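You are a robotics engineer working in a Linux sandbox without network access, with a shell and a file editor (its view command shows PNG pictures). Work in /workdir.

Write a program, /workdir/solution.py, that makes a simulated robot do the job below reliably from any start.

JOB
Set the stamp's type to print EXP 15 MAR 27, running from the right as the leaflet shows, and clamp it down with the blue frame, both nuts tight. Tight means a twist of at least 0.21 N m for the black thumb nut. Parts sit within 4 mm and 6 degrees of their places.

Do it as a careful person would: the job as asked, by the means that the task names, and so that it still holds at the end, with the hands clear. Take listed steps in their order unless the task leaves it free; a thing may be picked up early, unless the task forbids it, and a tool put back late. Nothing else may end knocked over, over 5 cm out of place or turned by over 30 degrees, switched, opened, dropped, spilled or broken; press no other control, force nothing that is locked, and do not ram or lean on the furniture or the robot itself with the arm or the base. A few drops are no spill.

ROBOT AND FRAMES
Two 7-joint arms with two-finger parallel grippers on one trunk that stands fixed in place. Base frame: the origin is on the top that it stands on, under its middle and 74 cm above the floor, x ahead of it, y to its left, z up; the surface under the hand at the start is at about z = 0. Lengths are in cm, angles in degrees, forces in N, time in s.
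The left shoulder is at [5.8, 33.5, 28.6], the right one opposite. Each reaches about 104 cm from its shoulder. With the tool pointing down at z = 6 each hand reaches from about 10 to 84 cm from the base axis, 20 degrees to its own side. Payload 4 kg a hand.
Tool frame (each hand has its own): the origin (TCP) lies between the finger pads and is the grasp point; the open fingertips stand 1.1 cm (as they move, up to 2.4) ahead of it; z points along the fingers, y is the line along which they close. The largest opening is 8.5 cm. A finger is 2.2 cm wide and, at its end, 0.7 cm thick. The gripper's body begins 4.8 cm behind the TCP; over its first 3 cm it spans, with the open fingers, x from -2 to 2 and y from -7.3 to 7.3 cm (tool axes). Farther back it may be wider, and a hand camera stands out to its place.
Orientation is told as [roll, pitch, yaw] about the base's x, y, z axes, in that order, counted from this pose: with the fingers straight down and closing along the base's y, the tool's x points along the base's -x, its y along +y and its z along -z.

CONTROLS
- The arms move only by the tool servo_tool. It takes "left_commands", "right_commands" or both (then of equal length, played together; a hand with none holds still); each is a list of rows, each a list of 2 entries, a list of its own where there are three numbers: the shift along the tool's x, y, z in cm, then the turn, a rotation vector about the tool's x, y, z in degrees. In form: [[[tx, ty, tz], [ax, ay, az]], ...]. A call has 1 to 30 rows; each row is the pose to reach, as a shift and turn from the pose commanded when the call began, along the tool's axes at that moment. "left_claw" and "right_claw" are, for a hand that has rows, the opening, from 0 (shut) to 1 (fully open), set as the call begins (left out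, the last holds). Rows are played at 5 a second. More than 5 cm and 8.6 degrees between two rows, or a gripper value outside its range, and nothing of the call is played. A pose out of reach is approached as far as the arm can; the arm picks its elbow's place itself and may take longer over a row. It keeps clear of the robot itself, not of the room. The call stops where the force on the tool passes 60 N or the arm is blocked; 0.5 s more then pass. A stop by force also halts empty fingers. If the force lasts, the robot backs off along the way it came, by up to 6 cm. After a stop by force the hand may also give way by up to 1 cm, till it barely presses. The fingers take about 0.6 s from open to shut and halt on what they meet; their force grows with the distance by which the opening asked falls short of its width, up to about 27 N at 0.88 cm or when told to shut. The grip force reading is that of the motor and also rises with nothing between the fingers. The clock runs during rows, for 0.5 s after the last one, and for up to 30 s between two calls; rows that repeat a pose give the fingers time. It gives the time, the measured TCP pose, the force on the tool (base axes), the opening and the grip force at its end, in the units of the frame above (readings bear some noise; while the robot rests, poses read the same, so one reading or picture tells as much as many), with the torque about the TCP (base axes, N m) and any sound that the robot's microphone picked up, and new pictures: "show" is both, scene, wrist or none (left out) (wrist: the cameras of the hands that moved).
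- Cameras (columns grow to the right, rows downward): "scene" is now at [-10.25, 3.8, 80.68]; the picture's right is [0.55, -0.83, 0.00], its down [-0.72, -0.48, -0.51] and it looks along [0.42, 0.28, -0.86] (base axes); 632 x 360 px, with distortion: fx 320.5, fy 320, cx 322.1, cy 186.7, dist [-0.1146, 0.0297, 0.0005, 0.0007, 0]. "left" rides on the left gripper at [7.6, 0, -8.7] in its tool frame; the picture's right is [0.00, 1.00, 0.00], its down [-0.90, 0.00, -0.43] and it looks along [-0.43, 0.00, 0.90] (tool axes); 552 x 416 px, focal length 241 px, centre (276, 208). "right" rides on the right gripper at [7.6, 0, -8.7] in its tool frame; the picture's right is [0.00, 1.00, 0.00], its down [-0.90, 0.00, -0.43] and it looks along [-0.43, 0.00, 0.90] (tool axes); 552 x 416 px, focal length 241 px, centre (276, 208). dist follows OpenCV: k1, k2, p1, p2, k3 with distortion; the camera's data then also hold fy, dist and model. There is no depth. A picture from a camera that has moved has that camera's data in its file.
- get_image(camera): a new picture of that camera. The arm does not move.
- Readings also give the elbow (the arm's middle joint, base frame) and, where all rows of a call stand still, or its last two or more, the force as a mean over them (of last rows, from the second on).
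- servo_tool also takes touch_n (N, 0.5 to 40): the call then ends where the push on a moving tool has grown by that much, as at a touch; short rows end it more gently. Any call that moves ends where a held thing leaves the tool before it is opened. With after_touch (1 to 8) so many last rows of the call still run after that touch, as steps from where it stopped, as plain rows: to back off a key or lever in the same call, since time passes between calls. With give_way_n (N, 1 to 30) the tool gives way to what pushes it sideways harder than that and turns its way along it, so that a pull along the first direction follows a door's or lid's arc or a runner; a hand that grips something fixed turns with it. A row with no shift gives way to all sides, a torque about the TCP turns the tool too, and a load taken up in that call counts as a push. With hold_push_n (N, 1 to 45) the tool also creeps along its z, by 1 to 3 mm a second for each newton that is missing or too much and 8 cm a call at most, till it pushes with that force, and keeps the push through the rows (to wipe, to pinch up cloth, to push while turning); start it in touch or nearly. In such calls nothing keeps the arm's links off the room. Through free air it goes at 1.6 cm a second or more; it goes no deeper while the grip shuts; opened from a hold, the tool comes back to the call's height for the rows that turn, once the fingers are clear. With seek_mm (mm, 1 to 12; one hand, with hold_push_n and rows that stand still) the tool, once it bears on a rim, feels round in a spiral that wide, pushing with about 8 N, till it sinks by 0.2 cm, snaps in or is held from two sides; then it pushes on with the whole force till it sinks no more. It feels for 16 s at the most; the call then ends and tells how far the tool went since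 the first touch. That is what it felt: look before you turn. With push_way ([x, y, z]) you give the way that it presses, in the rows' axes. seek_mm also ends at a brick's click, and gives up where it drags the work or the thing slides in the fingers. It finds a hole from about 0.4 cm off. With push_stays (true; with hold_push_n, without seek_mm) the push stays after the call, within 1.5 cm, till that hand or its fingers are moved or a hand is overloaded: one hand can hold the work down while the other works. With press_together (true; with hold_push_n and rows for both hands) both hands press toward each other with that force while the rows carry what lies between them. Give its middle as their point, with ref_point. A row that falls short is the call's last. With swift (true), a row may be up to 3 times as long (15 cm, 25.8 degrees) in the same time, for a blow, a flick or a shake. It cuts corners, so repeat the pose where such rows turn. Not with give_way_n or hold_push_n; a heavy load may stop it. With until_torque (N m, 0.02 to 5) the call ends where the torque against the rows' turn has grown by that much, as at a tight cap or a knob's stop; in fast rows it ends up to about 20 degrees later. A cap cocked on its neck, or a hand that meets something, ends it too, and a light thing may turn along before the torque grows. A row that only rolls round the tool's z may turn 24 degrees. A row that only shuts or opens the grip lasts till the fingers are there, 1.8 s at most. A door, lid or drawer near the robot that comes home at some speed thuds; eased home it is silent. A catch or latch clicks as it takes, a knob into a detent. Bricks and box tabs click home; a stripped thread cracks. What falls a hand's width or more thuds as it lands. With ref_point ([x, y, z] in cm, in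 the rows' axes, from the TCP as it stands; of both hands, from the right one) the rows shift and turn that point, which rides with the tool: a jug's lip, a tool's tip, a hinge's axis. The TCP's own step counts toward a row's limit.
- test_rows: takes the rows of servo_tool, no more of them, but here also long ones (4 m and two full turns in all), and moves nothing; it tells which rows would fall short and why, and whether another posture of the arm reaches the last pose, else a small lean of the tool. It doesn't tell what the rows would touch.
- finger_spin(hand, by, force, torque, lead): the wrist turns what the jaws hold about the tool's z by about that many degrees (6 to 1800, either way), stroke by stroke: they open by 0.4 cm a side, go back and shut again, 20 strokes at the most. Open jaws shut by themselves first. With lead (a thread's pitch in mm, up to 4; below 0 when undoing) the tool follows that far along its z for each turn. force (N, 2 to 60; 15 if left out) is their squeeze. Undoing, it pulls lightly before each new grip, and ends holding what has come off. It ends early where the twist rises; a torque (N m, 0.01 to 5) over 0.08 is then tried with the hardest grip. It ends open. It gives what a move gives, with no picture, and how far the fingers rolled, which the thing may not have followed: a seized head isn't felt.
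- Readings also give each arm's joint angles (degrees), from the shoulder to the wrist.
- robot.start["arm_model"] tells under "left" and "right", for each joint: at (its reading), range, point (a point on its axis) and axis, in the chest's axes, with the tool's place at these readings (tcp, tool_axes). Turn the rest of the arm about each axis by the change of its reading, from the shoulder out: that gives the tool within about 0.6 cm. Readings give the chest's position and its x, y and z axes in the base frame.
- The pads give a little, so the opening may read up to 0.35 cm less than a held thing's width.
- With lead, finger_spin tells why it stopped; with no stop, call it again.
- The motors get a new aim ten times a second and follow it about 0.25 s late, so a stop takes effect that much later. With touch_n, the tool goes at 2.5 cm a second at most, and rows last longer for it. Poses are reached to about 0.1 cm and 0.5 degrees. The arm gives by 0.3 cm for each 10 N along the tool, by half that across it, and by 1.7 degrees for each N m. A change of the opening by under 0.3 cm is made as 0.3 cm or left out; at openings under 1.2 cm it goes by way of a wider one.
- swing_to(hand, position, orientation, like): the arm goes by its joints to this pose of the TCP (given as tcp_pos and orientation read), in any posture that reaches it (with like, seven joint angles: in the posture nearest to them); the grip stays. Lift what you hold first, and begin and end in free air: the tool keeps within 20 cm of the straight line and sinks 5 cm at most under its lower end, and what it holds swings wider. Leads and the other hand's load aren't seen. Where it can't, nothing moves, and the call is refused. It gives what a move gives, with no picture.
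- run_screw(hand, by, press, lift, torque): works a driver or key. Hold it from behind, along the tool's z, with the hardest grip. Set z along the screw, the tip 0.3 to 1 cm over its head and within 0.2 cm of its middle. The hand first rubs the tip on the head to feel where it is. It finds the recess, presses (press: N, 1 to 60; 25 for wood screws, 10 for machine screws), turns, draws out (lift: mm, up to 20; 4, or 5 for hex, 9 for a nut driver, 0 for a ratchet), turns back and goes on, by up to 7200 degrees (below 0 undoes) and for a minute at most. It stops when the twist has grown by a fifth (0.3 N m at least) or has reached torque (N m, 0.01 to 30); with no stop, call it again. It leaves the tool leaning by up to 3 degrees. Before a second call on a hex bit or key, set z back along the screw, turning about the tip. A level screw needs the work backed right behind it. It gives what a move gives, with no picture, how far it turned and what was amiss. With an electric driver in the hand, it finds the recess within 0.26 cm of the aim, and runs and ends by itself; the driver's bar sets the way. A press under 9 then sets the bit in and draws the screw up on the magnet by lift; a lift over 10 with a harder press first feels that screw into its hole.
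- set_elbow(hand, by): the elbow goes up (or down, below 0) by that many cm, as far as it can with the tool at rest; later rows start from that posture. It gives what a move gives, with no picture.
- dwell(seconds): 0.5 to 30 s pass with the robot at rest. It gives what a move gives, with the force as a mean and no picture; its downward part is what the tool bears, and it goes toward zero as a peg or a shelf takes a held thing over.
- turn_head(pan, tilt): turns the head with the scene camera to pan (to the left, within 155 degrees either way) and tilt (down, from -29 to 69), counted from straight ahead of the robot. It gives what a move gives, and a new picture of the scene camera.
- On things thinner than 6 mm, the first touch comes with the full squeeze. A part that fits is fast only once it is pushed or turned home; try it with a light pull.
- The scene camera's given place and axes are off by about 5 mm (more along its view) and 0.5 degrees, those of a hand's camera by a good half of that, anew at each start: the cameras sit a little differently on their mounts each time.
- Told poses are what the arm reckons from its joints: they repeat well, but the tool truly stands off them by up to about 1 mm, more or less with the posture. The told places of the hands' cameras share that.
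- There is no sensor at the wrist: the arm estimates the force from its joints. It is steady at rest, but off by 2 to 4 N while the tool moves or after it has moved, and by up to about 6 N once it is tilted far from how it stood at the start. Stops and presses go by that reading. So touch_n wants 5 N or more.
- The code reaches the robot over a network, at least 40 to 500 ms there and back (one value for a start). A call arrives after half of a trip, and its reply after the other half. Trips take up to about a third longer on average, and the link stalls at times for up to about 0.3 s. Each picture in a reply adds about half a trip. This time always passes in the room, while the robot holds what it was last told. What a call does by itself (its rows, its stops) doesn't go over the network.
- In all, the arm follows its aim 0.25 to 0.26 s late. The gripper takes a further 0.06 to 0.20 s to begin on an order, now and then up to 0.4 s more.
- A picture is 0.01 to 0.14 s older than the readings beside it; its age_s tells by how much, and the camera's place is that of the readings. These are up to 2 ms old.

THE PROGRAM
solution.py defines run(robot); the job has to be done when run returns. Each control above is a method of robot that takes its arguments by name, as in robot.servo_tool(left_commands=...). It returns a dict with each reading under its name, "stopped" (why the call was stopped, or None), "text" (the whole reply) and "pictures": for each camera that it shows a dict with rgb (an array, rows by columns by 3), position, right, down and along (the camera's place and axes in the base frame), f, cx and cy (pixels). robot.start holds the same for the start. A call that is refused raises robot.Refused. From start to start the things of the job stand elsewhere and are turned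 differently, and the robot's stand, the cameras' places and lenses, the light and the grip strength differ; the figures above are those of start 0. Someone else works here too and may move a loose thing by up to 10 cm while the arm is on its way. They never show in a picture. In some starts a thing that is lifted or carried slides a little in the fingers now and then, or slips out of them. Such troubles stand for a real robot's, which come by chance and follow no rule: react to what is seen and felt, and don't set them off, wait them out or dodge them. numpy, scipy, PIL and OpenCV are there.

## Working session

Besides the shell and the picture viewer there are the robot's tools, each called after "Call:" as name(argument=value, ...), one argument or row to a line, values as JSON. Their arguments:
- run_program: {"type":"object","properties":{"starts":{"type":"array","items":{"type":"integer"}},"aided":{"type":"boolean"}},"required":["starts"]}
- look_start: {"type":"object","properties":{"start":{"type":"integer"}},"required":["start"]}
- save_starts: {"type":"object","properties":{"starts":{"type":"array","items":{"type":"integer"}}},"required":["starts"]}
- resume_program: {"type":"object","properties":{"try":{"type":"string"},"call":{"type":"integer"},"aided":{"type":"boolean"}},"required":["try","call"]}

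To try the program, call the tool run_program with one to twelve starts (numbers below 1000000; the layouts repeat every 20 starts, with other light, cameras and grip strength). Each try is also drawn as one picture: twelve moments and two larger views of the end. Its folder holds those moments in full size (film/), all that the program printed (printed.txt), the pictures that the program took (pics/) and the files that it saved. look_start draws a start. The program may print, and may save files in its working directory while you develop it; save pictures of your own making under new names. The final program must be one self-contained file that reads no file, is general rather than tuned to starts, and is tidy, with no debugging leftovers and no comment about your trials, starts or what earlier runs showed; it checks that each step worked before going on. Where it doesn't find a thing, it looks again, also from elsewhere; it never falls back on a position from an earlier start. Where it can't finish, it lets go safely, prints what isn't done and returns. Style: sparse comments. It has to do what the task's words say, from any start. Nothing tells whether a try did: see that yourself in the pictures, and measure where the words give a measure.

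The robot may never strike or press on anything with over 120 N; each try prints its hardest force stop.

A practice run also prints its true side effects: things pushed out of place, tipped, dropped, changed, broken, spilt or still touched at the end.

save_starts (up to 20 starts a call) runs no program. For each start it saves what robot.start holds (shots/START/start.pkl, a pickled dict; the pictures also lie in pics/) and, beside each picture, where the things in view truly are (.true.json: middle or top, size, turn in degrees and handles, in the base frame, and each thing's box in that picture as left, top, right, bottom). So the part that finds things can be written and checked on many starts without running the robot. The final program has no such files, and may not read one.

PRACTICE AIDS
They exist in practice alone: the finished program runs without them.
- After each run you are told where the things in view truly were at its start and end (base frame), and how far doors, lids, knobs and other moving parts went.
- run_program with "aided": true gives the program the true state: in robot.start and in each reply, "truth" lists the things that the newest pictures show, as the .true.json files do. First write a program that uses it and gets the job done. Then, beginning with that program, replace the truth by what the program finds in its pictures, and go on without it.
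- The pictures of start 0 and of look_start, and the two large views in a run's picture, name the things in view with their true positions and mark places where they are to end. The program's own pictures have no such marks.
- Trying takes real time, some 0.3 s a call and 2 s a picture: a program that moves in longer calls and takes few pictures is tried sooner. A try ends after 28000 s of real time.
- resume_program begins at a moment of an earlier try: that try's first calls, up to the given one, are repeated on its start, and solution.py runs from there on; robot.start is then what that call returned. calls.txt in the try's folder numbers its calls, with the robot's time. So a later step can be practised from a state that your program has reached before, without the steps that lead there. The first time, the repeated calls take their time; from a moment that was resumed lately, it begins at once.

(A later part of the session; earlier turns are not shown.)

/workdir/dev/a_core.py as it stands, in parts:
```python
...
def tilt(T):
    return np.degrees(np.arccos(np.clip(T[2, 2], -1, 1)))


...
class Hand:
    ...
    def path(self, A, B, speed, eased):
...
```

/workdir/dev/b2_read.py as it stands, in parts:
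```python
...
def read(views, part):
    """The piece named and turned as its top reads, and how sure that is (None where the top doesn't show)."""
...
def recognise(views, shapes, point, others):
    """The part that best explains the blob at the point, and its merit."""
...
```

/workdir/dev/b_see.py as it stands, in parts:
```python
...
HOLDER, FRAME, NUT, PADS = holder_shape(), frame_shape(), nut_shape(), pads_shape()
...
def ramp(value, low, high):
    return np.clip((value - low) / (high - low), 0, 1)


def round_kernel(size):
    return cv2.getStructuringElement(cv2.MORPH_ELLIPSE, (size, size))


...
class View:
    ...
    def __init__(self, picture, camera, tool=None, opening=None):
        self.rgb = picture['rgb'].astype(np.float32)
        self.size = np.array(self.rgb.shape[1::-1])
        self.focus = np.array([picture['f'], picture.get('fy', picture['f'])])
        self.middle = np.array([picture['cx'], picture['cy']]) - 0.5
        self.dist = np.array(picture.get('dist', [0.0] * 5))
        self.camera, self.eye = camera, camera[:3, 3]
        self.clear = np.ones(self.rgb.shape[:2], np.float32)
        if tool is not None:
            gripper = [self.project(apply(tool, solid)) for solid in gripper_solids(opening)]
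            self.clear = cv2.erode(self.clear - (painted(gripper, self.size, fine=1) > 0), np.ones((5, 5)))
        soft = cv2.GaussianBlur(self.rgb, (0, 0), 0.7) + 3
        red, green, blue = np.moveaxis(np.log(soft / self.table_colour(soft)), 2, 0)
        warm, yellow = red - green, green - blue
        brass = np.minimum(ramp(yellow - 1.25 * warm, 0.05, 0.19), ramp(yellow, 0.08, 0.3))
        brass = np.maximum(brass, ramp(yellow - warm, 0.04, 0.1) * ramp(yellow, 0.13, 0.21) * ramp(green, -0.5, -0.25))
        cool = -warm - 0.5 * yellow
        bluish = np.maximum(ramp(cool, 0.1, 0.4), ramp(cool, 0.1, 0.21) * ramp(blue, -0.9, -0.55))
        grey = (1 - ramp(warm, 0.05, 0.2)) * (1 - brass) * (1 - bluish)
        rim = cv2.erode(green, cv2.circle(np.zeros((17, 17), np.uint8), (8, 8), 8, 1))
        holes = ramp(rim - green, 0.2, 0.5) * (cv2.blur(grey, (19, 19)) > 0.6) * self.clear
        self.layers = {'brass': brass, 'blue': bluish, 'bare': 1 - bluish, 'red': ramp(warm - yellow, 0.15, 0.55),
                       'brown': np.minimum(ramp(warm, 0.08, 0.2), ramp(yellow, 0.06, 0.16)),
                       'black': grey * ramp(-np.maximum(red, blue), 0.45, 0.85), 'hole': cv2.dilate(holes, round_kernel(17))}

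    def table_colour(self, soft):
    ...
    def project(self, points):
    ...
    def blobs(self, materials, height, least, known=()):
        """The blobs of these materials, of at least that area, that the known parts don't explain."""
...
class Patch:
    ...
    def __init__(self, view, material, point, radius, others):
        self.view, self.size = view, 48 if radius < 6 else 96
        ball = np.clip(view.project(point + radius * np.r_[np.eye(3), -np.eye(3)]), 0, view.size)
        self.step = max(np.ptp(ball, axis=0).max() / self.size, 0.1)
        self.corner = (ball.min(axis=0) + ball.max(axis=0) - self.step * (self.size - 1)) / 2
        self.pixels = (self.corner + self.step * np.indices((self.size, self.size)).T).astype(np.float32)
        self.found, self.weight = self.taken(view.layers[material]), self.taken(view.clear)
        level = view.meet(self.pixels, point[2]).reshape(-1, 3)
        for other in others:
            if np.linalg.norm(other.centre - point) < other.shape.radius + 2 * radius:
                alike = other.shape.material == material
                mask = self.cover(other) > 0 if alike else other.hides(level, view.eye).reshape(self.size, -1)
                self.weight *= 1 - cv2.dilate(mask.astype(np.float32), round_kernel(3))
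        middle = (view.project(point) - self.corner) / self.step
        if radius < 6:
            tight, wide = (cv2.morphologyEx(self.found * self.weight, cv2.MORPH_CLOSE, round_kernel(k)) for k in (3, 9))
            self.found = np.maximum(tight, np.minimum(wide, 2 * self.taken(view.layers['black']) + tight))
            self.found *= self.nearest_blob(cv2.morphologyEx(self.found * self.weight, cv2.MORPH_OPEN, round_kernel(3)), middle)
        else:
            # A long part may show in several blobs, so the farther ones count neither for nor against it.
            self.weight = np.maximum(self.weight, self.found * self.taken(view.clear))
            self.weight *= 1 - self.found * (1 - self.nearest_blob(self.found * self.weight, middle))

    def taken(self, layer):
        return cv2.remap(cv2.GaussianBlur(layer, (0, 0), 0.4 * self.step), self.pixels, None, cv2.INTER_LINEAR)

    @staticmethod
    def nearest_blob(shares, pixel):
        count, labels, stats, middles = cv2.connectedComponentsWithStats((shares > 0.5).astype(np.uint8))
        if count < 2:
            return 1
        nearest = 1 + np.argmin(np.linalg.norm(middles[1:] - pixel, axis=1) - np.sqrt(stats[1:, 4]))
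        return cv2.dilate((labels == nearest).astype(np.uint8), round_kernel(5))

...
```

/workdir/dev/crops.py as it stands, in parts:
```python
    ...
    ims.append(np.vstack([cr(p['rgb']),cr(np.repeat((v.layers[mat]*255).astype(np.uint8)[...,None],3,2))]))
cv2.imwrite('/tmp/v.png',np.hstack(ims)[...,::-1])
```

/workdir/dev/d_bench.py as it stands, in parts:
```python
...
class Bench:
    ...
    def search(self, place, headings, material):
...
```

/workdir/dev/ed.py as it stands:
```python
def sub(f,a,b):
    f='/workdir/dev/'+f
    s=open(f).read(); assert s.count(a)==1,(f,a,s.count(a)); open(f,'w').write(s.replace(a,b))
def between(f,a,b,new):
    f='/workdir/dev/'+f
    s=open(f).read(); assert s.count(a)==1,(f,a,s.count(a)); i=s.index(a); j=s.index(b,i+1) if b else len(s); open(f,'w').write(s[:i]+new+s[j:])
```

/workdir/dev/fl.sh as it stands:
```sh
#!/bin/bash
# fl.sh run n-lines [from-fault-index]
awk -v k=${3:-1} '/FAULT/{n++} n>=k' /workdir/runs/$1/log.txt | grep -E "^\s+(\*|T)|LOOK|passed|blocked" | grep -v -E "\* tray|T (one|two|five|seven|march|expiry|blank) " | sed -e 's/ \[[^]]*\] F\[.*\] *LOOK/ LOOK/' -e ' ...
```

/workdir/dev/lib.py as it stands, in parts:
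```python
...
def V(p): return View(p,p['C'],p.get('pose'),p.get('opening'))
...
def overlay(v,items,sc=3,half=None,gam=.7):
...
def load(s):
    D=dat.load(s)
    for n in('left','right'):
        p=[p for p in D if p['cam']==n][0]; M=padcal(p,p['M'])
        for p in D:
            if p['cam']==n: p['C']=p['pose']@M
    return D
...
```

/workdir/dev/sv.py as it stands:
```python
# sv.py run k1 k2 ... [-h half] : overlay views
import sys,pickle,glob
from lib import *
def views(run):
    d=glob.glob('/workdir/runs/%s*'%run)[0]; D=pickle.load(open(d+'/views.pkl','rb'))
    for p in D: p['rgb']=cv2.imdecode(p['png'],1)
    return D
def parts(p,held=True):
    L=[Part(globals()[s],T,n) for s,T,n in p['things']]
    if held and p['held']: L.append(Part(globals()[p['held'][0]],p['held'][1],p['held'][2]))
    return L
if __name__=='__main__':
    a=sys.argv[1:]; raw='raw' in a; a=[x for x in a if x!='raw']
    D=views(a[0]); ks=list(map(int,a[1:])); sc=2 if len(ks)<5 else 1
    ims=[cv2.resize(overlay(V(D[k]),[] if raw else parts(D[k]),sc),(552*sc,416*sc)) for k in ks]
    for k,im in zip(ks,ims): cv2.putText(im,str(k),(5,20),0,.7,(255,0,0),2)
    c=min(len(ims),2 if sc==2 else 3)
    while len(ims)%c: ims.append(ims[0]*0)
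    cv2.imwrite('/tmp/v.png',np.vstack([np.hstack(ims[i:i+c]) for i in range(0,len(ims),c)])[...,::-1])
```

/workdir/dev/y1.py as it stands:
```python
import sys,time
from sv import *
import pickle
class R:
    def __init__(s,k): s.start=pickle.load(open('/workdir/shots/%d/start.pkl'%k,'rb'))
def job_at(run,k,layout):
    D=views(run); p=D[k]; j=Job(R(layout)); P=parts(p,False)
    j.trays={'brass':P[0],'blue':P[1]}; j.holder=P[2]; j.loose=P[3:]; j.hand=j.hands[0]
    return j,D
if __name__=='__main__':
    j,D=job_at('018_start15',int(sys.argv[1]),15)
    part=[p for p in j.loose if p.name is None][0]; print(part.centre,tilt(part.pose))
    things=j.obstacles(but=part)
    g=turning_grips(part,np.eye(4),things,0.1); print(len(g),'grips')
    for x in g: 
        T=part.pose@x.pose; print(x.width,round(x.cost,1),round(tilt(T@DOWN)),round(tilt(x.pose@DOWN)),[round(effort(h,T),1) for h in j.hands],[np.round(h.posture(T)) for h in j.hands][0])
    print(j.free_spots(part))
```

```bash
cd /workdir/dev; ./fl.sh 025_start183 400 3 | grep -v -E "holder|LOOK|lowered" | head -100
```

```text
  * FAULT ('nut', 'drop', 0.8, (0, 0), (25, 0, 0))
  T nut0 [24.3, -7.5, 7.5] -166.0 24
  T nut0 [28.0, -15.2, 1.3] 79.0 180
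  * SLIP nut [24.32 -7.52 7.44]
  * mishap
  * line ()
  * blob [27.96 -15.18 1.80] 1.52 (None [27.97 -15.19 1.30] 0.00 180.00) 1.12
  * blob [34.89 -10.92 1.80] 2.20 (None [35.08 -11.08 0.70] -4.67 90.00) 0.38
  * plan nut left lean 0.00 0.00 width 2.75 5.55 cost 0
  * confirm nut nut [27.13 -21.17 1.30] [0.07 0.03 0.00] 0.00 1.07
  * gripped 2.69 2.75 -0.03 0.03
  T nut0 [27.1, -21.2, 6.7] -173.0 0
  T nut0 [28.0, -15.2, 1.3] 79.0 180
  T nut0 [23.9, -2.3, 6.8] -173.0 1
  T nut0 [28.0, -15.2, 1.3] 79.0 180
  T nut0 [23.9, -2.3, 6.7] -173.0 1
  * stud [24.95 -4.17 3.61] [0.01 0.01 0.00] 0.82
  T nut0 [28.0, -15.2, 1.3] 79.0 180
  T nut0 [25.0, -4.2, 6.7] -173.0 1
  T nut0 [28.0, -15.2, 1.3] 79.0 180
  T nut0 [25.0, -4.2, 5.9] -173.0 1
  T nut0 [28.0, -15.2, 1.3] 79.0 180
  T nut0 [25.0, -4.2, 4.4] -173.0 0
  T nut0 [28.0, -15.2, 1.3] 79.0 180
  T nut0 [25.0, -4.2, 4.4] -173.0 0
  T nut0 [28.0, -15.2, 1.3] 79.0 180
  T nut0 [25.0, -4.2, 4.4] -173.0 0
  T nut0 [28.0, -15.2, 1.3] 79.0 180
  T nut0 [25.0, -4.2, 4.4] -173.0 0
  * nut height [9.98 -0.02 3.65] 1.13
  * STEP tightening the right nut
  T nut0 [28.0, -15.2, 1.3] 79.0 180
  T nut0 [25.0, -4.2, 4.4] -173.0 0
  T nut0 [28.0, -15.2, 1.3] 79.0 180
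  T nut0 [25.0, -4.2, 4.4] -173.0 0
  T nut0 [28.0, -15.2, 1.3] 79.0 180
  T nut0 [25.0, -4.2, 4.4] -173.0 0
  T nut0 [28.0, -15.2, 1.3] 79.0 180
  T nut0 [25.0, -4.2, 4.4] -173.0 0
  * nut height [10.00 -0.01 3.69] 1.13
  T nut0 [28.0, -15.2, 1.3] 79.0 180
  T nut0 [25.0, -4.2, 4.4] -173.0 0
  T nut0 [28.0, -15.2, 1.3] 79.0 180
  T nut0 [24.9, -4.2, 4.1] -33.0 0
  T nut0 [28.0, -15.2, 1.3] 79.0 180
  T nut0 [24.9, -4.2, 4.1] -33.0 0
  T nut0 [28.0, -15.2, 1.3] 79.0 180
  T nut0 [24.9, -4.2, 3.9] 147.0 0
  T nut0 [28.0, -15.2, 1.3] 79.0 180
  T nut0 [24.9, -4.2, 3.9] 147.0 0
  T nut0 [28.0, -15.2, 1.3] 79.0 180
  T nut0 [24.9, -4.2, 3.8] 172.0 0
  T nut1 [28.0, -15.2, 1.3] 79.0 180
  T nut0 [24.9, -4.2, 3.8] 160.0 0
  T nut0 [24.9, -4.2, 3.8] 157.0 0
  * nut height [10.01 -0.02 3.07] 1.11
  * STEP putting the left nut on
  * blob [21.16 -25.70 1.80] 8.16 (None [20.95 -25.39 0.93] -77.58 90.00) 0.26
  * blob [27.88 -15.47 1.80] 5.52 (None [27.99 -15.22 1.30] 146.16 180.00) 0.99
  * blob [11.19 -30.11 1.80] 13.86 (None [11.17 -30.57 1.40] 16.36 90.00) 0.56
  * inspect 3 (None [28.00 -15.20 1.30] 133.82 180.00) 0.96
  * plan nut left lean 0.00 0.00 width 2.75 5.55 cost 7.00
  * confirm nut nut [28.02 -15.24 1.30] [0.03 -0.04 0.00] 0.00 1.05
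  T nut1 [28.0, -15.3, 1.3] 78.0 180
  * gripped 2.77 2.75 0.06 -0.02
  T nut1 [28.1, -15.3, 6.8] 78.0 180
  T nut1 [34.0, -1.4, 6.8] 34.0 180
  T nut1 [34.1, -1.4, 3.2] 34.0 180
  T nut1 [34.0, -1.4, 2.3] 34.0 180
  T nut1 [34.0, -1.3, 0.8] 34.0 180
  T nut1 [34.0, -1.3, 0.7] 33.0 180
  * confirm nut nut [34.01 -1.31 0.70] [0.01 -0.02 0.00] 0.00 0.92
  * plan nut right lean 45.00 45.00 width 2.75 5.55 cost 16.56
  * confirm nut nut [34.03 -1.31 0.70] [0.02 0.00 0.00] 0.00 0.92
  T nut1 [34.1, -1.3, 0.7] 33.0 180
  * gripped 2.69 2.75 -0.05 -0.01
  T nut1 [34.1, -1.4, 6.7] 33.0 180
  T nut1 [14.6, 12.1, 7.4] -88.0 91
  T nut1 [14.0, 12.5, 7.4] -91.0 90
  T nut1 [13.9, 12.6, 3.8] -90.0 90
  T nut1 [14.0, 12.7, 3.9] -91.0 90
  T nut1 [14.0, 12.7, 3.0] -91.0 90
  T nut1 [13.9, 12.7, 1.5] -90.0 90
  T nut1 [14.0, 12.5, 1.3] -90.0 90
  * confirm nut nut [13.95 12.50 1.40] [-0.05 -0.22 0.00] 0.00 0.86
  * plan nut right lean 45.00 45.00 width 2.75 5.55 cost 12.06
  * confirm nut nut [13.95 12.51 1.40] [0.00 0.01 0.00] 0.00 0.65
  * mishap
  * blob [14.60 13.00 1.80] 5.44 (None [14.35 12.97 0.93] -41.06 90.00) 0.79
  * inspect 3 (None [14.43 12.50 0.70] -89.26 0.00) 0.76
  * plan nut right lean 0.00 0.00 width 2.75 5.55 cost 0
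  * confirm nut nut [14.55 12.44 0.70] [0.12 -0.07 0.00] 0.00 0.74
  T nut1 [14.6, 12.5, 1.3] -89.0 90
  * gripped 1.40 2.75 0.01 0.02
  * mishap
  * line ()
  * blob [15.04 13.06 1.80] 5.41 (None [15.12 12.45 0.70] 121.35 180.00) 0.76
  * blob [20.97 8.33 1.80] 3.18 (None [20.76 8.18 2.10] -164.07 90.00) 0.22
  * inspect 3 (None [14.98 12.60 0.70] -148.61 0.00) 0.76
  * snatch [14.98 12.60 0.00]
```

```bash
cd /workdir/dev; ./fl.sh 025_start183 900 3 | grep -v -E "holder|lowered|T nut0|nut height" | awk '/snatch/{s=1} s' | sed -e 's/^#\([0-9]*\).*LOOK/LOOK/' | awk '/^LOOK/{printf "%s ",$1; next} {print}' | cut -c1-170 | head -70
```

```text
  * snatch [14.98 12.60 0.00]
  * plan None right lean 0.00 0.00 width 4.40 7.20 cost 0
  T nut1 [14.6, 12.6, 1.4] -91.0 90
  * gripped 2.60 4.40 0.01 0.00
  T nut1 [14.6, 12.6, 7.4] -91.0 90
  T nut1 [14.1, 0.4, 7.4] 0.0 90
  T nut1 [14.0, 0.3, 3.9] 0.0 90
  T nut1 [14.0, 0.4, 3.0] 0.0 90
  T nut1 [14.1, 0.4, 1.4] 0.0 90
  T nut1 [14.1, 0.4, 1.3] 0.0 90
LOOK83   * confirm None None [14.03 0.62 0.70] [0.03 -0.09 0.00] 0.00 0.84
  * plan nut right lean 0.00 0.00 width 2.75 5.55 cost 0
LOOK84   * confirm nut nut [14.04 0.61 0.70] [0.01 -0.01 0.00] 0.00 0.82
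  T nut1 [14.1, 0.4, 1.4] 0.0 90
  * gripped 2.60 2.75 -0.02 -0.03
  T nut1 [14.1, 0.4, 7.4] 0.0 90
  T nut1 [23.8, 13.6, 7.4] -30.0 90
LOOK85   * stud [25.00 15.81 3.77] [-0.03 0.09 0.00] 0.82
  T nut1 [24.8, 15.5, 7.4] -30.0 90
  T nut1 [24.8, 15.6, 6.8] -30.0 90
  T nut1 [24.9, 15.6, 6.1] -30.0 90
  T nut1 [24.9, 15.6, 6.7] -30.0 90
  T nut1 [25.0, 15.6, 6.7] -31.0 90
  T nut1 [24.9, 15.5, 6.1] -31.0 90
  T nut1 [24.9, 15.5, 6.8] -31.0 90
  T nut1 [25.0, 15.6, 6.7] -31.0 90
  T nut1 [24.9, 15.6, 6.7] -31.0 90
  T nut1 [24.9, 15.7, 6.1] -31.0 90
  T nut1 [24.9, 15.7, 6.7] -31.0 90
  T nut1 [25.0, 15.6, 6.6] -31.0 90
  T nut1 [25.0, 15.5, 6.1] -31.0 90
  T nut1 [25.0, 15.6, 6.8] -31.0 90
  T nut1 [24.8, 15.6, 6.7] -31.0 90
  T nut1 [24.8, 15.6, 6.1] -31.0 90
  T nut1 [24.8, 15.7, 6.8] -31.0 90
  T nut1 [24.9, 15.6, 6.7] -30.0 91
  T nut1 [25.0, 15.7, 6.7] -30.0 91
  T nut1 [25.1, 15.7, 6.1] -30.0 91
  T nut1 [25.0, 15.7, 6.8] -30.0 91
  T nut1 [24.7, 15.5, 6.7] -31.0 90
  T nut1 [24.8, 15.5, 6.1] -31.0 90
  T nut1 [24.8, 15.6, 6.8] -31.0 90
  T nut1 [25.0, 15.6, 6.6] -31.0 90
  T nut1 [25.0, 15.6, 6.1] -31.0 90
  T nut1 [25.0, 15.7, 6.8] -31.0 90
  T nut1 [24.8, 15.7, 6.7] -31.0 90
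  T nut1 [24.7, 15.7, 6.7] -31.0 90
  T nut1 [24.6, 15.8, 6.1] -31.0 90
  T nut1 [24.7, 15.7, 6.8] -31.0 90
  T nut1 [24.9, 15.7, 6.6] -31.0 90
  T nut1 [24.8, 15.8, 6.7] -31.0 90
  T nut1 [24.8, 15.8, 6.1] -31.0 90
  T nut1 [24.8, 15.7, 6.8] -31.0 90
  T nut1 [24.9, 15.4, 6.6] -31.0 90
  T nut1 [24.8, 15.5, 6.1] -31.0 90
  T nut1 [24.8, 15.5, 6.7] -31.0 90
  T nut1 [24.7, 15.7, 6.6] -30.0 90
  T nut1 [24.7, 15.6, 6.1] -30.0 90
  T nut1 [24.7, 15.6, 6.8] -30.0 90
  T nut1 [14.1, 0.3, 7.4] 0.0 90
  T nut1 [14.1, 0.3, 3.8] 0.0 90
  T nut1 [14.1, 0.4, 3.8] 0.0 90
  T nut1 [14.1, 0.4, 3.0] 0.0 90
  T nut1 [14.1, 0.4, 1.4] 0.0 90
  T nut1 [14.1, 0.4, 1.3] 0.0 90
LOOK86   * confirm nut nut [14.12 0.67 0.70] [0.08 0.06 0.00] 0.00 0.83
LOOK87   * plan nut right lean 0.00 0.00 width 2.75 5.55 cost 0
LOOK88   * confirm nut nut [14.12 0.68 0.70] [0.01 0.01 0.00] 0.00 0.83
  T nut1 [14.2, 0.4, 1.3] 0.0 90
  * gripped 2.60 2.75 0.08 -0.02
```

```bash
cd /workdir/dev; ./fl.sh 025_start190 900 2 | grep -v -E "holder|lowered|nut height|\* blob|\* line" | sed -e 's/^#\([0-9]*\).*LOOK/LOOK/' | awk '/^LOOK/{printf "%s ",$1; next} {print}' | uniq | cut -c1-170 | head -80
```

```text
  * FAULT ('nut', 'drop', 0.8, (0, 0), (25, 0, 0))
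  T nut0 [25.5, -17.5, 7.6] -152.0 25
  T nut0 [18.3, -17.0, 1.3] 111.0 90
  T nut0 [18.3, -17.1, 1.3] 111.0 90
  * SLIP nut [25.49 -17.53 7.49]
  * mishap
LOOK49 LOOK50   * plan nut left lean 0.00 0.00 width 2.75 5.55 cost 0
LOOK51   * confirm nut nut [32.14 -31.97 1.30] [0.00 -0.00 0.00] 0.00 1.09
  * gripped 2.76 2.75 -0.05 -0.06
  T nut0 [32.2, -31.9, 6.8] -176.0 0
  * FAULT ('nut', 'drop', 1.0, (-3, 0), (0, 0, 0))
  T nut0 [18.3, -17.1, 1.3] 111.0 90
  T nut0 [26.6, -16.8, 6.8] -157.0 0
  T nut0 [18.3, -17.1, 1.3] 111.0 90
  T nut0 [25.0, -17.6, 1.1] -150.0 39
  T nut0 [18.3, -17.1, 1.3] 111.0 90
  T nut0 [25.0, -17.6, 1.1] -150.0 39
  * SLIP nut [26.59 -16.80 6.78]
  * mishap
  T nut0 [18.3, -17.1, 1.3] 111.0 90
  T nut0 [25.0, -17.6, 1.1] -150.0 39
  T nut0 [18.3, -17.1, 1.3] 111.0 90
  T nut0 [25.0, -17.6, 1.1] -150.0 39
LOOK52   T nut0 [18.3, -17.1, 1.3] 111.0 90
  T nut0 [25.0, -17.6, 1.1] -150.0 39
  T nut0 [18.3, -17.1, 1.3] 111.0 90
  T nut0 [25.0, -17.6, 1.1] -150.0 39
  T nut0 [18.3, -17.1, 1.3] 111.0 90
  T nut0 [25.0, -17.6, 1.1] -150.0 39
LOOK53   T nut0 [18.3, -17.1, 1.3] 111.0 90
  T nut0 [25.0, -17.6, 1.1] -150.0 39
  T nut0 [18.3, -17.1, 1.3] 111.0 90
  T nut0 [25.0, -17.6, 1.1] -150.0 39
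  T nut0 [18.3, -17.1, 1.3] 111.0 90
  T nut0 [25.0, -17.6, 1.1] -150.0 39
LOOK54   T nut0 [18.3, -17.1, 1.3] 111.0 90
  T nut0 [25.0, -17.6, 1.1] -150.0 39
  T nut0 [18.3, -17.1, 1.3] 111.0 90
  T nut0 [25.0, -17.6, 1.1] -150.0 39
  T nut0 [18.3, -17.1, 1.3] 111.0 90
  T nut0 [25.0, -17.6, 1.1] -150.0 39
LOOK55   T nut0 [18.3, -17.1, 1.3] 111.0 90
  T nut0 [25.0, -17.6, 1.1] -150.0 39
  T nut0 [18.3, -17.1, 1.3] 111.0 90
  T nut0 [25.0, -17.6, 1.1] -150.0 39
  T nut0 [18.3, -17.1, 1.3] 111.0 90
  T nut0 [25.0, -17.6, 1.1] -150.0 39
LOOK56   T nut0 [18.3, -17.1, 1.3] 111.0 90
  T nut0 [25.0, -17.6, 1.1] -150.0 39
  * inspect 3 (None [18.58 -16.87 0.70] 121.58 180.00) 0.66
  * plan nut left lean 0.00 0.00 width 2.75 5.55 cost 5.50
  T nut0 [18.3, -17.1, 1.3] 111.0 90
  T nut0 [25.0, -17.6, 1.1] -150.0 39
  T nut0 [18.3, -17.1, 1.3] 111.0 90
  T nut0 [25.0, -17.6, 1.1] -150.0 39
  T nut0 [18.3, -17.1, 1.3] 111.0 90
  T nut0 [25.0, -17.6, 1.1] -150.0 39
LOOK57   T nut0 [18.3, -17.1, 1.3] 111.0 90
  T nut0 [25.0, -17.6, 1.1] -150.0 39
  * confirm nut nut [18.68 -16.83 0.70] [0.10 0.04 0.00] 0.00 0.71
  T nut0 [18.3, -17.1, 1.3] 111.0 90
  T nut0 [25.0, -17.6, 1.1] -150.0 39
  T nut0 [18.3, -17.1, 1.3] 111.0 90
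  T nut0 [25.0, -17.6, 1.1] -150.0 39
  T nut0 [18.3, -17.1, 1.3] 111.0 90
  T nut0 [25.0, -17.6, 1.1] -150.0 39
  T nut0 [18.3, -18.1, 1.4] 72.0 90
  T nut0 [25.0, -17.6, 1.1] -150.0 39
  * gripped 1.44 2.75 -0.05 -0.15
  T nut0 [18.4, -17.9, 1.3] 72.0 90
  T nut0 [25.0, -17.6, 1.1] -150.0 39
  * mishap
  T nut0 [18.4, -17.9, 1.3] 72.0 90
  T nut0 [25.0, -17.6, 1.1] -150.0 39
  T nut0 [18.4, -17.9, 1.3] 72.0 90
  T nut0 [25.0, -17.6, 1.1] -150.0 39
  T nut0 [18.4, -17.9, 1.3] 72.0 90
  T nut0 [25.0, -17.6, 1.1] -150.0 39
LOOK58   T nut0 [18.4, -17.9, 1.3] 72.0 90
  T nut0 [25.0, -17.6, 1.1] -150.0 39
```

```bash
cd /workdir/dev; cat crops.py z1.py; cat > z8.py <<'E'
from y1 import *
ims=[]
for run,ks,c in (('025_start183',[73,74,75,76,77,83],None),('025_start190',[53,54,55,56,57,60],(18.3,-17.1,1.3))):
    D=views(run)
    for k in ks:
        cc=c or ((14.6,12.5,1.3) if k<83 else (14.1,0.4,1.3))
        v=V(D[k]); p=v.project(np.array(cc)); h=40
        im=np.pad(v.rgb,((h,h),(h,h),(0,0)))[int(p[1]):int(p[1])+2*h,int(p[0]):int(p[0])+2*h]
        bl=np.pad(v.layers['black'],h)[int(p[1]):int(p[1])+2*h,int(p[0]):int(p[0])+2*h]
        im=cv2.resize((255*(im/255)**.6).astype(np.uint8),(200,200),interpolation=cv2.INTER_CUBIC); bl=cv2.resize((255*bl).astype(np.uint8),(200,200))
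        cv2.putText(im,str(k),(3,15),0,.5,(255,0,0),1)
        ims.append(np.vstack([im,np.dstack([bl]*3)]))
cv2.imwrite('/tmp/v.png',np.vstack([np.hstack(ims[:6]),np.hstack(ims[6:])])[...,::-1])
E
python z8.py
```

```text
# crops.py run name k... : crops round a truth thing, raw + layer
from sv import *
run,name,mat=sys.argv[1:4]; D=views(run); ims=[]
for k in map(int,sys.argv[4:]):
    p=D[k]; v=V(p); t=p['truth'][[n for n in p['truth'] if n.startswith(name)][0]]
    c=v.project(np.array(t['centre'])).astype(int); h=70 if mat!='blue' else 200
    cr=lambda im: cv2.resize(np.pad(im,((h,h),(h,h),(0,0)))[max(0,c[1]):max(0,c[1])+2*h,max(0,c[0]):max(0,c[0])+2*h],(240,240),interpolation=cv2.INTER_CUBIC)
    ims.append(np.vstack([cr(p['rgb']),cr(np.repeat((v.layers[mat]*255).astype(np.uint8)[...,None],3,2))]))
cv2.imwrite('/tmp/v.png',np.hstack(ims)[...,::-1])
# single view nut recognition over logged views
from sv import *
import lib
lib.note=lambda *a: None
for pre in sys.argv[1:]:
  for d in sorted(glob.glob('/workdir/runs/%s*'%pre)):
    D=views(d.split('/')[-1]); out=[]; n=0
    for k,p in enumerate(D):
        if p['held'] or p.get('pose') is None or not any(t[0]=='FRAME' for t in p['things']): continue
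        P=parts(p); H=P[2]
        if not any(q.shape is FRAME and H.distance(q.centre[None])[0]<1.5 for q in P[3:]): continue
        v=V(p)
        for nm,t in p['truth'].items():
            c=np.array(t['centre'])
            if not nm.startswith('nut') or c[2]>3 or not v.overlooks(c,1.5) or n>(9 if c[2]<1 else 2): continue
            others=[q for q in P if not(q.shape is NUT and q.centre[2]<3)]
            hb=[b for b in v.blobs(('hole',),1.8,1.2) if v.overlooks(b.centre,1.2)]; out.append('H%d'%len(hb)); bl=[b for L in('hole','black') for b in v.blobs((L,),1.8,1.2,[q for q in others if q.shape is NUT]) if np.linalg.norm((b.centre-c)[:2])<3 and b.area<40]
            if not bl: out.append('%d:noblob'%k); continue
            b=min(bl,key=lambda b:np.linalg.norm((b.centre-c)[:2])); n+=1
            q,m=recognise([v],[NUT],b.centre,others)
            out.append('%d:z%.1f e%.2f dz%.1f t%.0f m%.2f b%.2f|'%(k,c[2],np.linalg.norm((q.centre-c)[:2]),q.centre[2]-c[2],tilt(q.pose),m,bore(v,q.centre+[0,0,.7],.1)[1]))
    print(d[-11:],*out)
```

View /tmp/v.png

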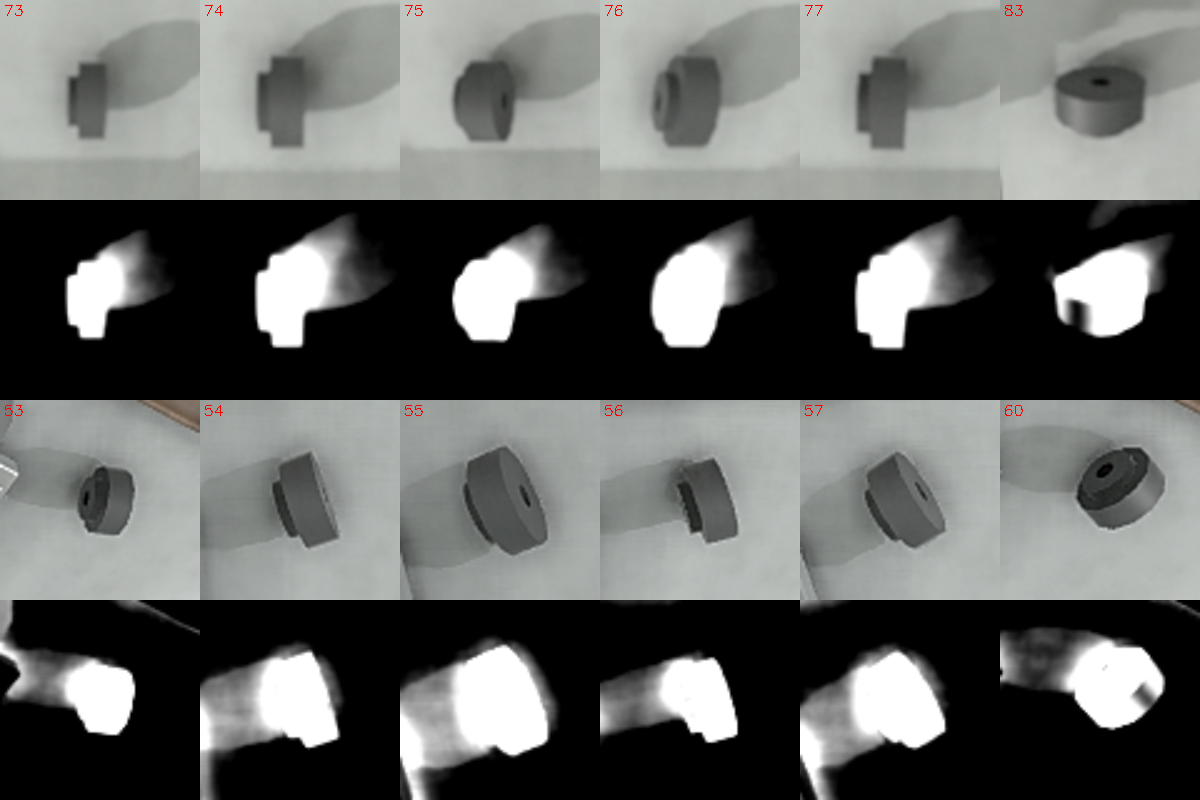

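```bash
cd /workdir/dev; cat dbg.py | head -70; python - <<'E'
from y1 import *
D=views('025_start190'); print(D[54]['truth'].keys()); print([v for k,v in D[54]['truth'].items() if k.startswith('nut')])
E
```

```text
import pickle as _pickle, time as _time, traceback as _tb
_S = dict(truth={}, views=[], n=0, t0=_time.time())
def _fmt(a):
    if isinstance(a, (tuple, list)): return '(' + ' '.join(map(_fmt, a)) + ')'
    if isinstance(a, np.ndarray): return '[' + ' '.join('%.2f' % v for v in a.ravel()) + ']'
    if isinstance(a, (float, np.floating)): return '%.2f' % a
    return str(a)
def _say(*a):
    with open('log.txt', 'a') as f: print(*a, file=f)
def note(*a):
    _say('  *', *map(_fmt, a))


class _Log:
    def __init__(self, robot):
        self._r = robot; self.upd(robot.start)
    def upd(self, o):
        K = _S['truth']
        for t in o.get('truth', []):
            k = t['name']
            if 'nut' in k:
                c = sorted([n for n in ('nut0', 'nut1') if n in K], key=lambda n: np.linalg.norm(np.subtract(K[n]['centre'], t['centre'])))
                d = [np.linalg.norm(np.subtract(K[n]['centre'], t['centre'])) for n in c]
                k = c[0] if c and d[0] < 1 else 'nut%d' % len(c) if len(c) < 2 else _S.get('nutmov', c[0]) if K[_S.get('nutmov', c[0])]['centre'][2] != 3.8 else [n for n in c if n != _S.get('nutmov')][0]
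                if c and d[0] >= 1 and len(c) == 2: _S['nutmov'] = k
            if k not in K or K[k]['centre'] != t['centre'] or abs(K[k]['yaw'] - t['yaw']) > .5 or K[k]['tilt'] != t['tilt']:
                _say('  T', k, t['centre'], t['yaw'], t['tilt'])
            K[k] = t
    def __getattr__(self, name):
        f = getattr(self._r, name)
        if name in ('start', 'Refused'): return f
        def call(**kw):
            _S['n'] += 1; n = _S['n']
            try:
                o = f(**kw)
            except self._r.Refused as e:
                _say('#%d %s REFUSED %s' % (n, name, e)); raise
            h = kw.get('hand') or ('left' if 'left_commands' in kw else 'right' if 'right_commands' in kw else None)
            if name == 'test_rows':
                if 'would fall short' in o['text']: _say('#%d test %s %s' % (n, h, o['text'][:300].replace('\n', ' ')))
            elif h:
                extra = ' '.join('%s=%s' % (k[-5:], np.round(v, 2)) for k, v in kw.items() if k.endswith('claw') or k in ('touch_n', 'by', 'torque'))
                _say('#%d %.0fs %s %s %s %s F%s o%.2f J%s E%s %s %s %s %s' % (n, o['clock'], name[:5], h[0], o[h + '_tcp_pos'], o[h + '_orientation'], o[h + '_contact_force'], o[h + '_opening'],
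                      [round(q) for q in o[h + '_joint angles']], [round(q) for q in o[h + '_elbow']], extra, 'LOOK%d' % len(_S['views']) if kw.get('show') else '', (o['stopped'] or '')[:90],
                      [l for l in o['text'].split('\n') if not l.startswith(('left joints', 'right joints', 'left_', 'right_', 'clock', 'chest', 'head', 'stopped', 'pictures', 'saved'))] or ''))
            else:
                _say('#%d %s %s' % (n, name, kw))
            self.upd(o)
            return o
        return call

_init = View.__init__
def _vinit(self, picture, camera, tool=None, opening=None):
    _init(self, picture, camera, tool, opening)
    if tool is not None or 'dist' in picture:
        p = {k: v for k, v in picture.items() if k != 'rgb'}
        job = _S.get('job')
        names = {id(v): k for k, v in globals().items() if isinstance(v, Shape)}
        p.update(png=cv2.imencode('.png', picture['rgb'])[1], C=camera, pose=tool, opening=opening, truth=dict(_S['truth']), call=_S['n'],
                 things=[(names[id(t.shape)], t.pose.copy(), t.name) for t in job.things()], held=job.held and (names[id(job.held.shape)], job.in_hand().pose, job.held.name))
        _S['views'].append(p)
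View.__init__ = _vinit
_jinit = Job.__init__
def _ji(self, robot):
    _jinit(self, robot); _S['job'] = self
Job.__init__ = _ji
_run = run
def run(robot):
dict_keys(['type holder', 'expiry type', 'blank type', 'one type', 'five type', 'march type', 'two type', 'seven type', 'clamp frame', 'nut0', 'nut1', 'date stamp leaflet', 'april type', 'four type', 'type tray', 'clamp tray', 'eight type'])
[{'name': 'black thumb nut', 'centre': [25.0, -17.6, 1.1], 'size': [2.8, 2.8, 1.4], 'yaw': -150.0, 'tilt': 39, 'foot_top_z': [-0.6, 2.8]}, {'name': 'black thumb nut', 'centre': [32.1, -31.9, 1.3], 'size': [2.8, 2.8, 1.4], 'yaw': -176.0, 'tilt': 0, 'foot_top_z': [0.6, 2.0]}]
```

```bash
cd /workdir/dev; cat > z9.py <<'E'
# nut cases -> /tmp/nuts.pkl
from y1 import *
import re
cases=[]
for d in sorted(glob.glob('/workdir/runs/02[0-9]*')+glob.glob('/workdir/runs/019*')):
    run=d.split('/')[-1]
    if not os.path.exists(d+'/views.pkl'): continue
    L=open(d+'/log.txt').read().split('\n'); k=0; T=[]; step=''; got=[]; D=None; nh=0
    for l in L:
        if m:=re.search(r'LOOK(\d+)',l): k=int(m[1])
        if 'STEP' in l: step=l
        if m:=re.search(r'T nut\d \[(.*)\] (\S+) (\S+)',l): T.append((np.array(m[1].split(','),float),float(m[3])))
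        m=re.search(r'inspect (\d) \(None \[(.*)\] (\S+) (\S+)\) (\S+)',l); m2=re.search(r'confirm nut nut \[(.*?)\]',l)
        if 'nut' in step and (m or m2):
            c=np.array((m[2] if m else m2[1]).split(),float); n=int(m[1]) if m else 1
            near=[t for t in T[::-1] if np.linalg.norm((t[0]-c)[:2])<2.5 and t[0][2]<3.5]
            if not near: 
                if not m: continue
                t=(c*[1,1,0],-1)
            else: t=near[0]
            if t[1]==0 and t[0][2]>1.2 and n==1:
                nh+=1
                if nh>1: continue
            if sum(np.linalg.norm(t[0]-g[0])<.3 and g[1]==n for g in got)>=1: continue
            got.append((t[0],n)); D=D or views(run)
            ps=[{a:b for a,b in D[i].items() if a not in('rgb','truth')} for i in range(k-n+1,k+1)]
            cases.append((run,k,ps,t,c))
pickle.dump(cases,open('/tmp/nuts.pkl','wb')); print(len(cases))
E
python z9.py; cat > z10.py <<'E'
from y1 import *
import lib
out=[]
C=pickle.load(open('/tmp/nuts.pkl','rb'))
for run,k,ps,(c,tl),est in C:
    home=tl==0 and c[2]>1.2 and len(ps)==1
    if ('home' in sys.argv)!=home: continue
    for p in ps: p['rgb']=cv2.imdecode(p['png'],1)
    vs=[V(p) for p in ps]; others=[q for q in parts(ps[-1],False) if not(q.shape is NUT and np.linalg.norm(q.centre-est)<2.5)]
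    bl=[b for L in('hole','black') for b in vs[0].blobs((L,),1.8,1.2,[q for q in others if q.shape is NUT]) if np.linalg.norm((b.centre-c)[:2])<3 and b.area<40]
    pt=min(bl,key=lambda b:np.linalg.norm((b.centre-c)[:2])).centre if bl else np.r_[est[:2],1.8]
    q,m=recognise(vs,[NUT],pt,others)
    if q is None: print(run,k,'none'); continue
    e=np.linalg.norm(q.centre-c); ok=e<.35 and abs(tilt(q.pose)-tl)<15
    out.append((ok,m))
    if not home or not ok or m<1: print(run,k,len(ps),'truth',c,tl,'| e%.2f t%.0f m%.2f'%(e,tilt(q.pose),m),'' if ok else 'BAD' if tl>=0 else 'ghost')
out=np.array(out); print('right',out[:,0].sum(),'of',len(out),'merit',np.percentile(out[out[:,0]>0,1],[0,10,50]))
E
(python z10.py home > /tmp/h0.txt &); timeout 550 python z10.py; sleep 5; cat /tmp/h0.txt
```

```text
67
020_start8 42 3 truth [ 24.1 -33.4   1.3] 0.0 | e0.10 t0 m0.96 
022_start40 41 3 truth [ 18.3 -11.7   1.3] 0.0 | e0.06 t0 m0.97 
022_start45 48 3 truth [ 33.81 -15.61   0.  ] -1 | e3.69 t90 m0.66 ghost
023_start70 63 3 truth [ 24.4 -19.    0.7] 0.0 | e0.04 t0 m0.92 
023_start70 64 1 truth [ 24.4 -19.    0.7] 0.0 | e0.06 t0 m0.92 
023_start70 93 3 truth [ 24.5 -18.7   0.7] 0.0 | e0.04 t0 m0.94 
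023_start70 94 1 truth [ 24.5 -18.7   0.7] 0.0 | e0.06 t0 m1.03 
023_start70 108 3 truth [ 11.92 -30.86   0.  ] -1 | e2.12 t90 m0.35 ghost
023_start70 125 3 truth [ 41.58 -24.64   0.  ] -1 | e0.96 t90 m0.50 ghost
023_start70 154 3 truth [ 12.54 -29.65   0.  ] -1 | e2.64 t90 m0.43 ghost
024_start88 132 3 truth [ 24.1 -33.4   1.3] 0.0 | e0.04 t0 m0.95 
025_start183 67 3 truth [ 28.  -15.2   1.3] 180.0 | e0.00 t180 m0.95 
025_start183 68 1 truth [ 28.  -15.2   1.3] 180.0 | e0.05 t180 m0.95 
025_start183 69 1 truth [34.  -1.3  0.7] 180.0 | e0.01 t180 m0.92 
025_start183 71 1 truth [14.  12.5  1.3] 90.0 | e0.43 t90 m0.84 BAD
025_start183 76 3 truth [14.  12.5  1.3] 90.0 | e0.71 t0 m0.76 BAD
025_start183 82 3 truth [14.6 12.5  1.3] 90.0 | e0.72 t0 m0.76 BAD
025_start183 84 1 truth [14.1  0.4  1.3] 90.0 | e0.58 t90 m0.86 BAD
025_start183 124 3 truth [14.2  1.1  1.3] 90.0 | e0.27 t90 m0.85 
025_start183 125 1 truth [14.2  1.1  1.3] 90.0 | e0.66 t90 m0.86 BAD
025_start183 128 1 truth [14.   6.7  0.7] 0.0 | e0.04 t0 m0.95 
025_start190 56 3 truth [ 18.3 -17.1   1.3] 90.0 | e0.74 t0 m0.67 BAD
025_start190 57 1 truth [ 18.3 -17.1   1.3] 90.0 | e0.71 t0 m0.66 BAD
025_start190 62 3 truth [ 25.  -17.6   1.1] 39.0 | e0.61 t90 m0.58 BAD
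025_start190 63 1 truth [ 25.  -17.6   1.1] 39.0 | e1.70 t90 m0.87 BAD
025_start190 68 3 truth [ 18.4 -17.9   1.3] 90.0 | e0.64 t0 m0.69 BAD
025_start190 69 1 truth [ 18.4 -17.9   1.3] 90.0 | e0.74 t0 m0.66 BAD
025_start190 74 3 truth [ 24.5 -17.5   1. ] 33.0 | e0.62 t180 m0.57 BAD
025_start190 89 1 truth [13.9 -0.3  1.3] 90.0 | e0.15 t90 m1.03 
025_start190 119 1 truth [13.6 -0.5  1.3] 90.0 | e0.14 t90 m1.03 
right 14.0 of 30 merit [0.852 0.917 0.95 ]
024_start88 124 1 truth [ 33.1 -32.6   1.3] 0.0 | e0.05 t0 m0.95 
right 37.0 of 37 merit [0.948 1.027 1.06 ]
```

```bash
cd /workdir/dev; cp b_see.py /tmp/b_see.v3; cp b2_read.py /tmp/b2_read.v3; python - <<'E'
from ed import *
sub('b_see.py',"""                       'black': grey * ramp(-np.maximum(red, blue), 0.45, 0.85), 'hole': cv2.dilate(holes, round_kernel(17))}
""","""                       'dark': dark, 'black': grey * ramp(dark, 0.45, 0.85), 'hole': cv2.dilate(holes, round_kernel(17))}
""")
sub('b_see.py',"warm, yellow = red - green, green - blue","warm, yellow, dark = red - green, green - blue, -np.maximum(red, blue)")
sub('b_see.py',"""            self.weight *= 1 - self.found * (1 - self.nearest_blob(self.found * self.weight, middle))
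""","""            self.weight *= 1 - self.found * (1 - self.nearest_blob(self.found * self.weight, middle))
        if material == 'black' and (inside := self.found * self.weight > 0.5).any():
            # The paler pixels may be the part's shadow as well as its glare, so they count for little.
            dark = self.taken(view.layers['dark'])
            self.weight *= 1 - W0 * np.minimum(1, 3 * self.found) * (1 - ramp(dark / np.percentile(dark[inside], W1), W2, W3))
""")
E
cat >> lib.py <<'E'
W0,W1,W2,W3=eval(os.environ.get('W','0.85,75,0.7,0.85'))
E
(W=0.85,75,0.7,0.85 python z10.py > /tmp/a.txt &); W=0.7,80,0.75,0.9 timeout 550 python z10.py > /tmp/b.txt; sleep 3; paste <(cut -c4-90 /tmp/a.txt) <(cut -d'|' -f2 /tmp/b.txt)
```

```text
_start8 42 3 truth [ 24.1 -33.4   1.3] 0.0 | e0.10 t0 m0.98 	 e0.10 t0 m0.95 
_start40 41 3 truth [ 18.3 -11.7   1.3] 0.0 | e0.05 t0 m0.99 	 e0.05 t0 m0.99 
_start45 48 3 truth [ 33.81 -15.61   0.  ] -1 | e3.69 t90 m0.67 ghost	 e3.73 t90 m0.71 ghost
_start70 63 3 truth [ 24.4 -19.    0.7] 0.0 | e0.04 t0 m0.93 	 e0.04 t0 m0.93 
_start70 64 1 truth [ 24.4 -19.    0.7] 0.0 | e0.06 t0 m0.94 	 e0.06 t0 m0.90 
_start70 93 3 truth [ 24.5 -18.7   0.7] 0.0 | e0.04 t0 m0.97 	 e0.04 t0 m0.97 
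_start70 94 1 truth [ 24.5 -18.7   0.7] 0.0 | e0.06 t0 m1.03 	 e0.06 t0 m1.03 
_start70 108 3 truth [ 11.92 -30.86   0.  ] -1 | e2.13 t90 m0.38 ghost	 e1.90 t90 m0.40 ghost
_start70 125 3 truth [ 41.58 -24.64   0.  ] -1 | e0.90 t90 m0.45 ghost	 e0.90 t90 m0.45 ghost
_start70 154 3 truth [ 12.54 -29.65   0.  ] -1 | e2.42 t90 m0.46 ghost	 e2.27 t90 m0.49 ghost
_start88 132 3 truth [ 24.1 -33.4   1.3] 0.0 | e0.05 t0 m0.94 	 e0.05 t0 m0.94 
_start183 67 3 truth [ 28.  -15.2   1.3] 180.0 | e0.00 t180 m0.91 	 e0.00 t180 m0.88 
_start183 68 1 truth [ 28.  -15.2   1.3] 180.0 | e0.05 t180 m0.92 	 e0.05 t180 m0.92 
_start183 69 1 truth [34.  -1.3  0.7] 180.0 | e0.01 t180 m1.04 	 e0.01 t180 m0.99 
_start183 71 1 truth [14.  12.5  1.3] 90.0 | e0.37 t90 m1.00 BAD	 e0.22 t90 m0.93 
_start183 76 3 truth [14.  12.5  1.3] 90.0 | e0.43 t90 m0.89 BAD	 e0.48 t90 m0.85 BAD
_start183 82 3 truth [14.6 12.5  1.3] 90.0 | e0.30 t80 m0.90 	 e0.27 t78 m0.85 
_start183 84 1 truth [14.1  0.4  1.3] 90.0 | e0.55 t90 m0.97 BAD	 e0.61 t90 m0.93 BAD
_start183 124 3 truth [14.2  1.1  1.3] 90.0 | e0.14 t90 m0.99 	 e0.14 t90 m0.94 
_start183 125 1 truth [14.2  1.1  1.3] 90.0 | e0.45 t90 m1.00 BAD	 e0.64 t90 m0.95 BAD
_start183 128 1 truth [14.   6.7  0.7] 0.0 | e0.04 t0 m0.99 	 e0.04 t0 m0.99 
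_start190 56 3 truth [ 18.3 -17.1   1.3] 90.0 | e0.10 t90 m0.92 	 e0.66 t180 m0.81 BAD
_start190 57 1 truth [ 18.3 -17.1   1.3] 90.0 | e0.10 t90 m0.94 	 e0.67 t0 m0.81 BAD
_start190 62 3 truth [ 25.  -17.6   1.1] 39.0 | e1.08 t90 m0.70 BAD	 e0.76 t90 m0.65 BAD
_start190 63 1 truth [ 25.  -17.6   1.1] 39.0 | e1.32 t90 m0.92 BAD	 e1.29 t90 m0.89 BAD
_start190 68 3 truth [ 18.4 -17.9   1.3] 90.0 | e0.14 t90 m0.93 	 e0.14 t90 m0.86 
_start190 69 1 truth [ 18.4 -17.9   1.3] 90.0 | e0.14 t90 m0.89 	 e0.72 t180 m0.81 BAD
_start190 74 3 truth [ 24.5 -17.5   1. ] 33.0 | e0.52 t180 m0.58 BAD	 e0.70 t180 m0.58 BAD
_start190 89 1 truth [13.9 -0.3  1.3] 90.0 | e0.41 t90 m1.10 BAD	 e0.41 t90 m1.07 BAD
_start190 119 1 truth [13.6 -0.5  1.3] 90.0 | e0.14 t90 m1.11 	 e0.14 t90 m1.08 
ht 18.0 of 30 merit [0.89  0.907 0.941]	right 16.0 of 30 merit [0.847 0.87  0.94 ]
```

```bash
cd /workdir/dev; python - <<'E'
s=open('z10.py').read()
s=s.replace("    if ('home' in sys.argv)!=home: continue","    if ('home' in sys.argv)!=home or ('hard' in sys.argv and tl in(0,180,-1)): continue")
s=s.replace("    out.append((ok,m))","    out.append((ok,m)); ims.append(cv2.resize(overlay(vs[0],[q],3,32,.5),(170,170))); cv2.putText(ims[-1],str(k),(3,15),0,.5,(255,0,0),1)").replace("out=[]","out=[]; ims=[]")
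s+="\nwhile len(ims)%7: ims.append(ims[0]*0)\ncv2.imwrite('/tmp/v.png',np.vstack([np.hstack(ims[i:i+7]) for i in range(0,len(ims),7)])[...,::-1])\n"
open('z10.py','w').write(s)
E
W=0.9,75,0.72,0.88 python z10.py hard
```

```text
025_start183 71 1 truth [14.  12.5  1.3] 90.0 | e0.37 t90 m1.02 BAD
025_start183 76 3 truth [14.  12.5  1.3] 90.0 | e0.19 t90 m0.95 
025_start183 82 3 truth [14.6 12.5  1.3] 90.0 | e0.30 t79 m0.91 
025_start183 84 1 truth [14.1  0.4  1.3] 90.0 | e0.61 t90 m0.97 BAD
025_start183 124 3 truth [14.2  1.1  1.3] 90.0 | e0.14 t90 m1.00 
025_start183 125 1 truth [14.2  1.1  1.3] 90.0 | e0.43 t90 m1.03 BAD
025_start190 56 3 truth [ 18.3 -17.1   1.3] 90.0 | e0.10 t90 m0.95 
025_start190 57 1 truth [ 18.3 -17.1   1.3] 90.0 | e0.10 t90 m0.98 
025_start190 62 3 truth [ 25.  -17.6   1.1] 39.0 | e1.15 t90 m0.73 BAD
025_start190 63 1 truth [ 25.  -17.6   1.1] 39.0 | e1.25 t90 m0.90 BAD
025_start190 68 3 truth [ 18.4 -17.9   1.3] 90.0 | e0.11 t90 m0.99 
025_start190 69 1 truth [ 18.4 -17.9   1.3] 90.0 | e0.14 t90 m0.93 
025_start190 74 3 truth [ 24.5 -17.5   1. ] 33.0 | e0.53 t180 m0.59 BAD
025_start190 89 1 truth [13.9 -0.3  1.3] 90.0 | e0.41 t90 m1.10 BAD
025_start190 119 1 truth [13.6 -0.5  1.3] 90.0 | e0.14 t90 m1.11 
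right 8.0 of 15 merit [0.912 0.926 0.966]
```

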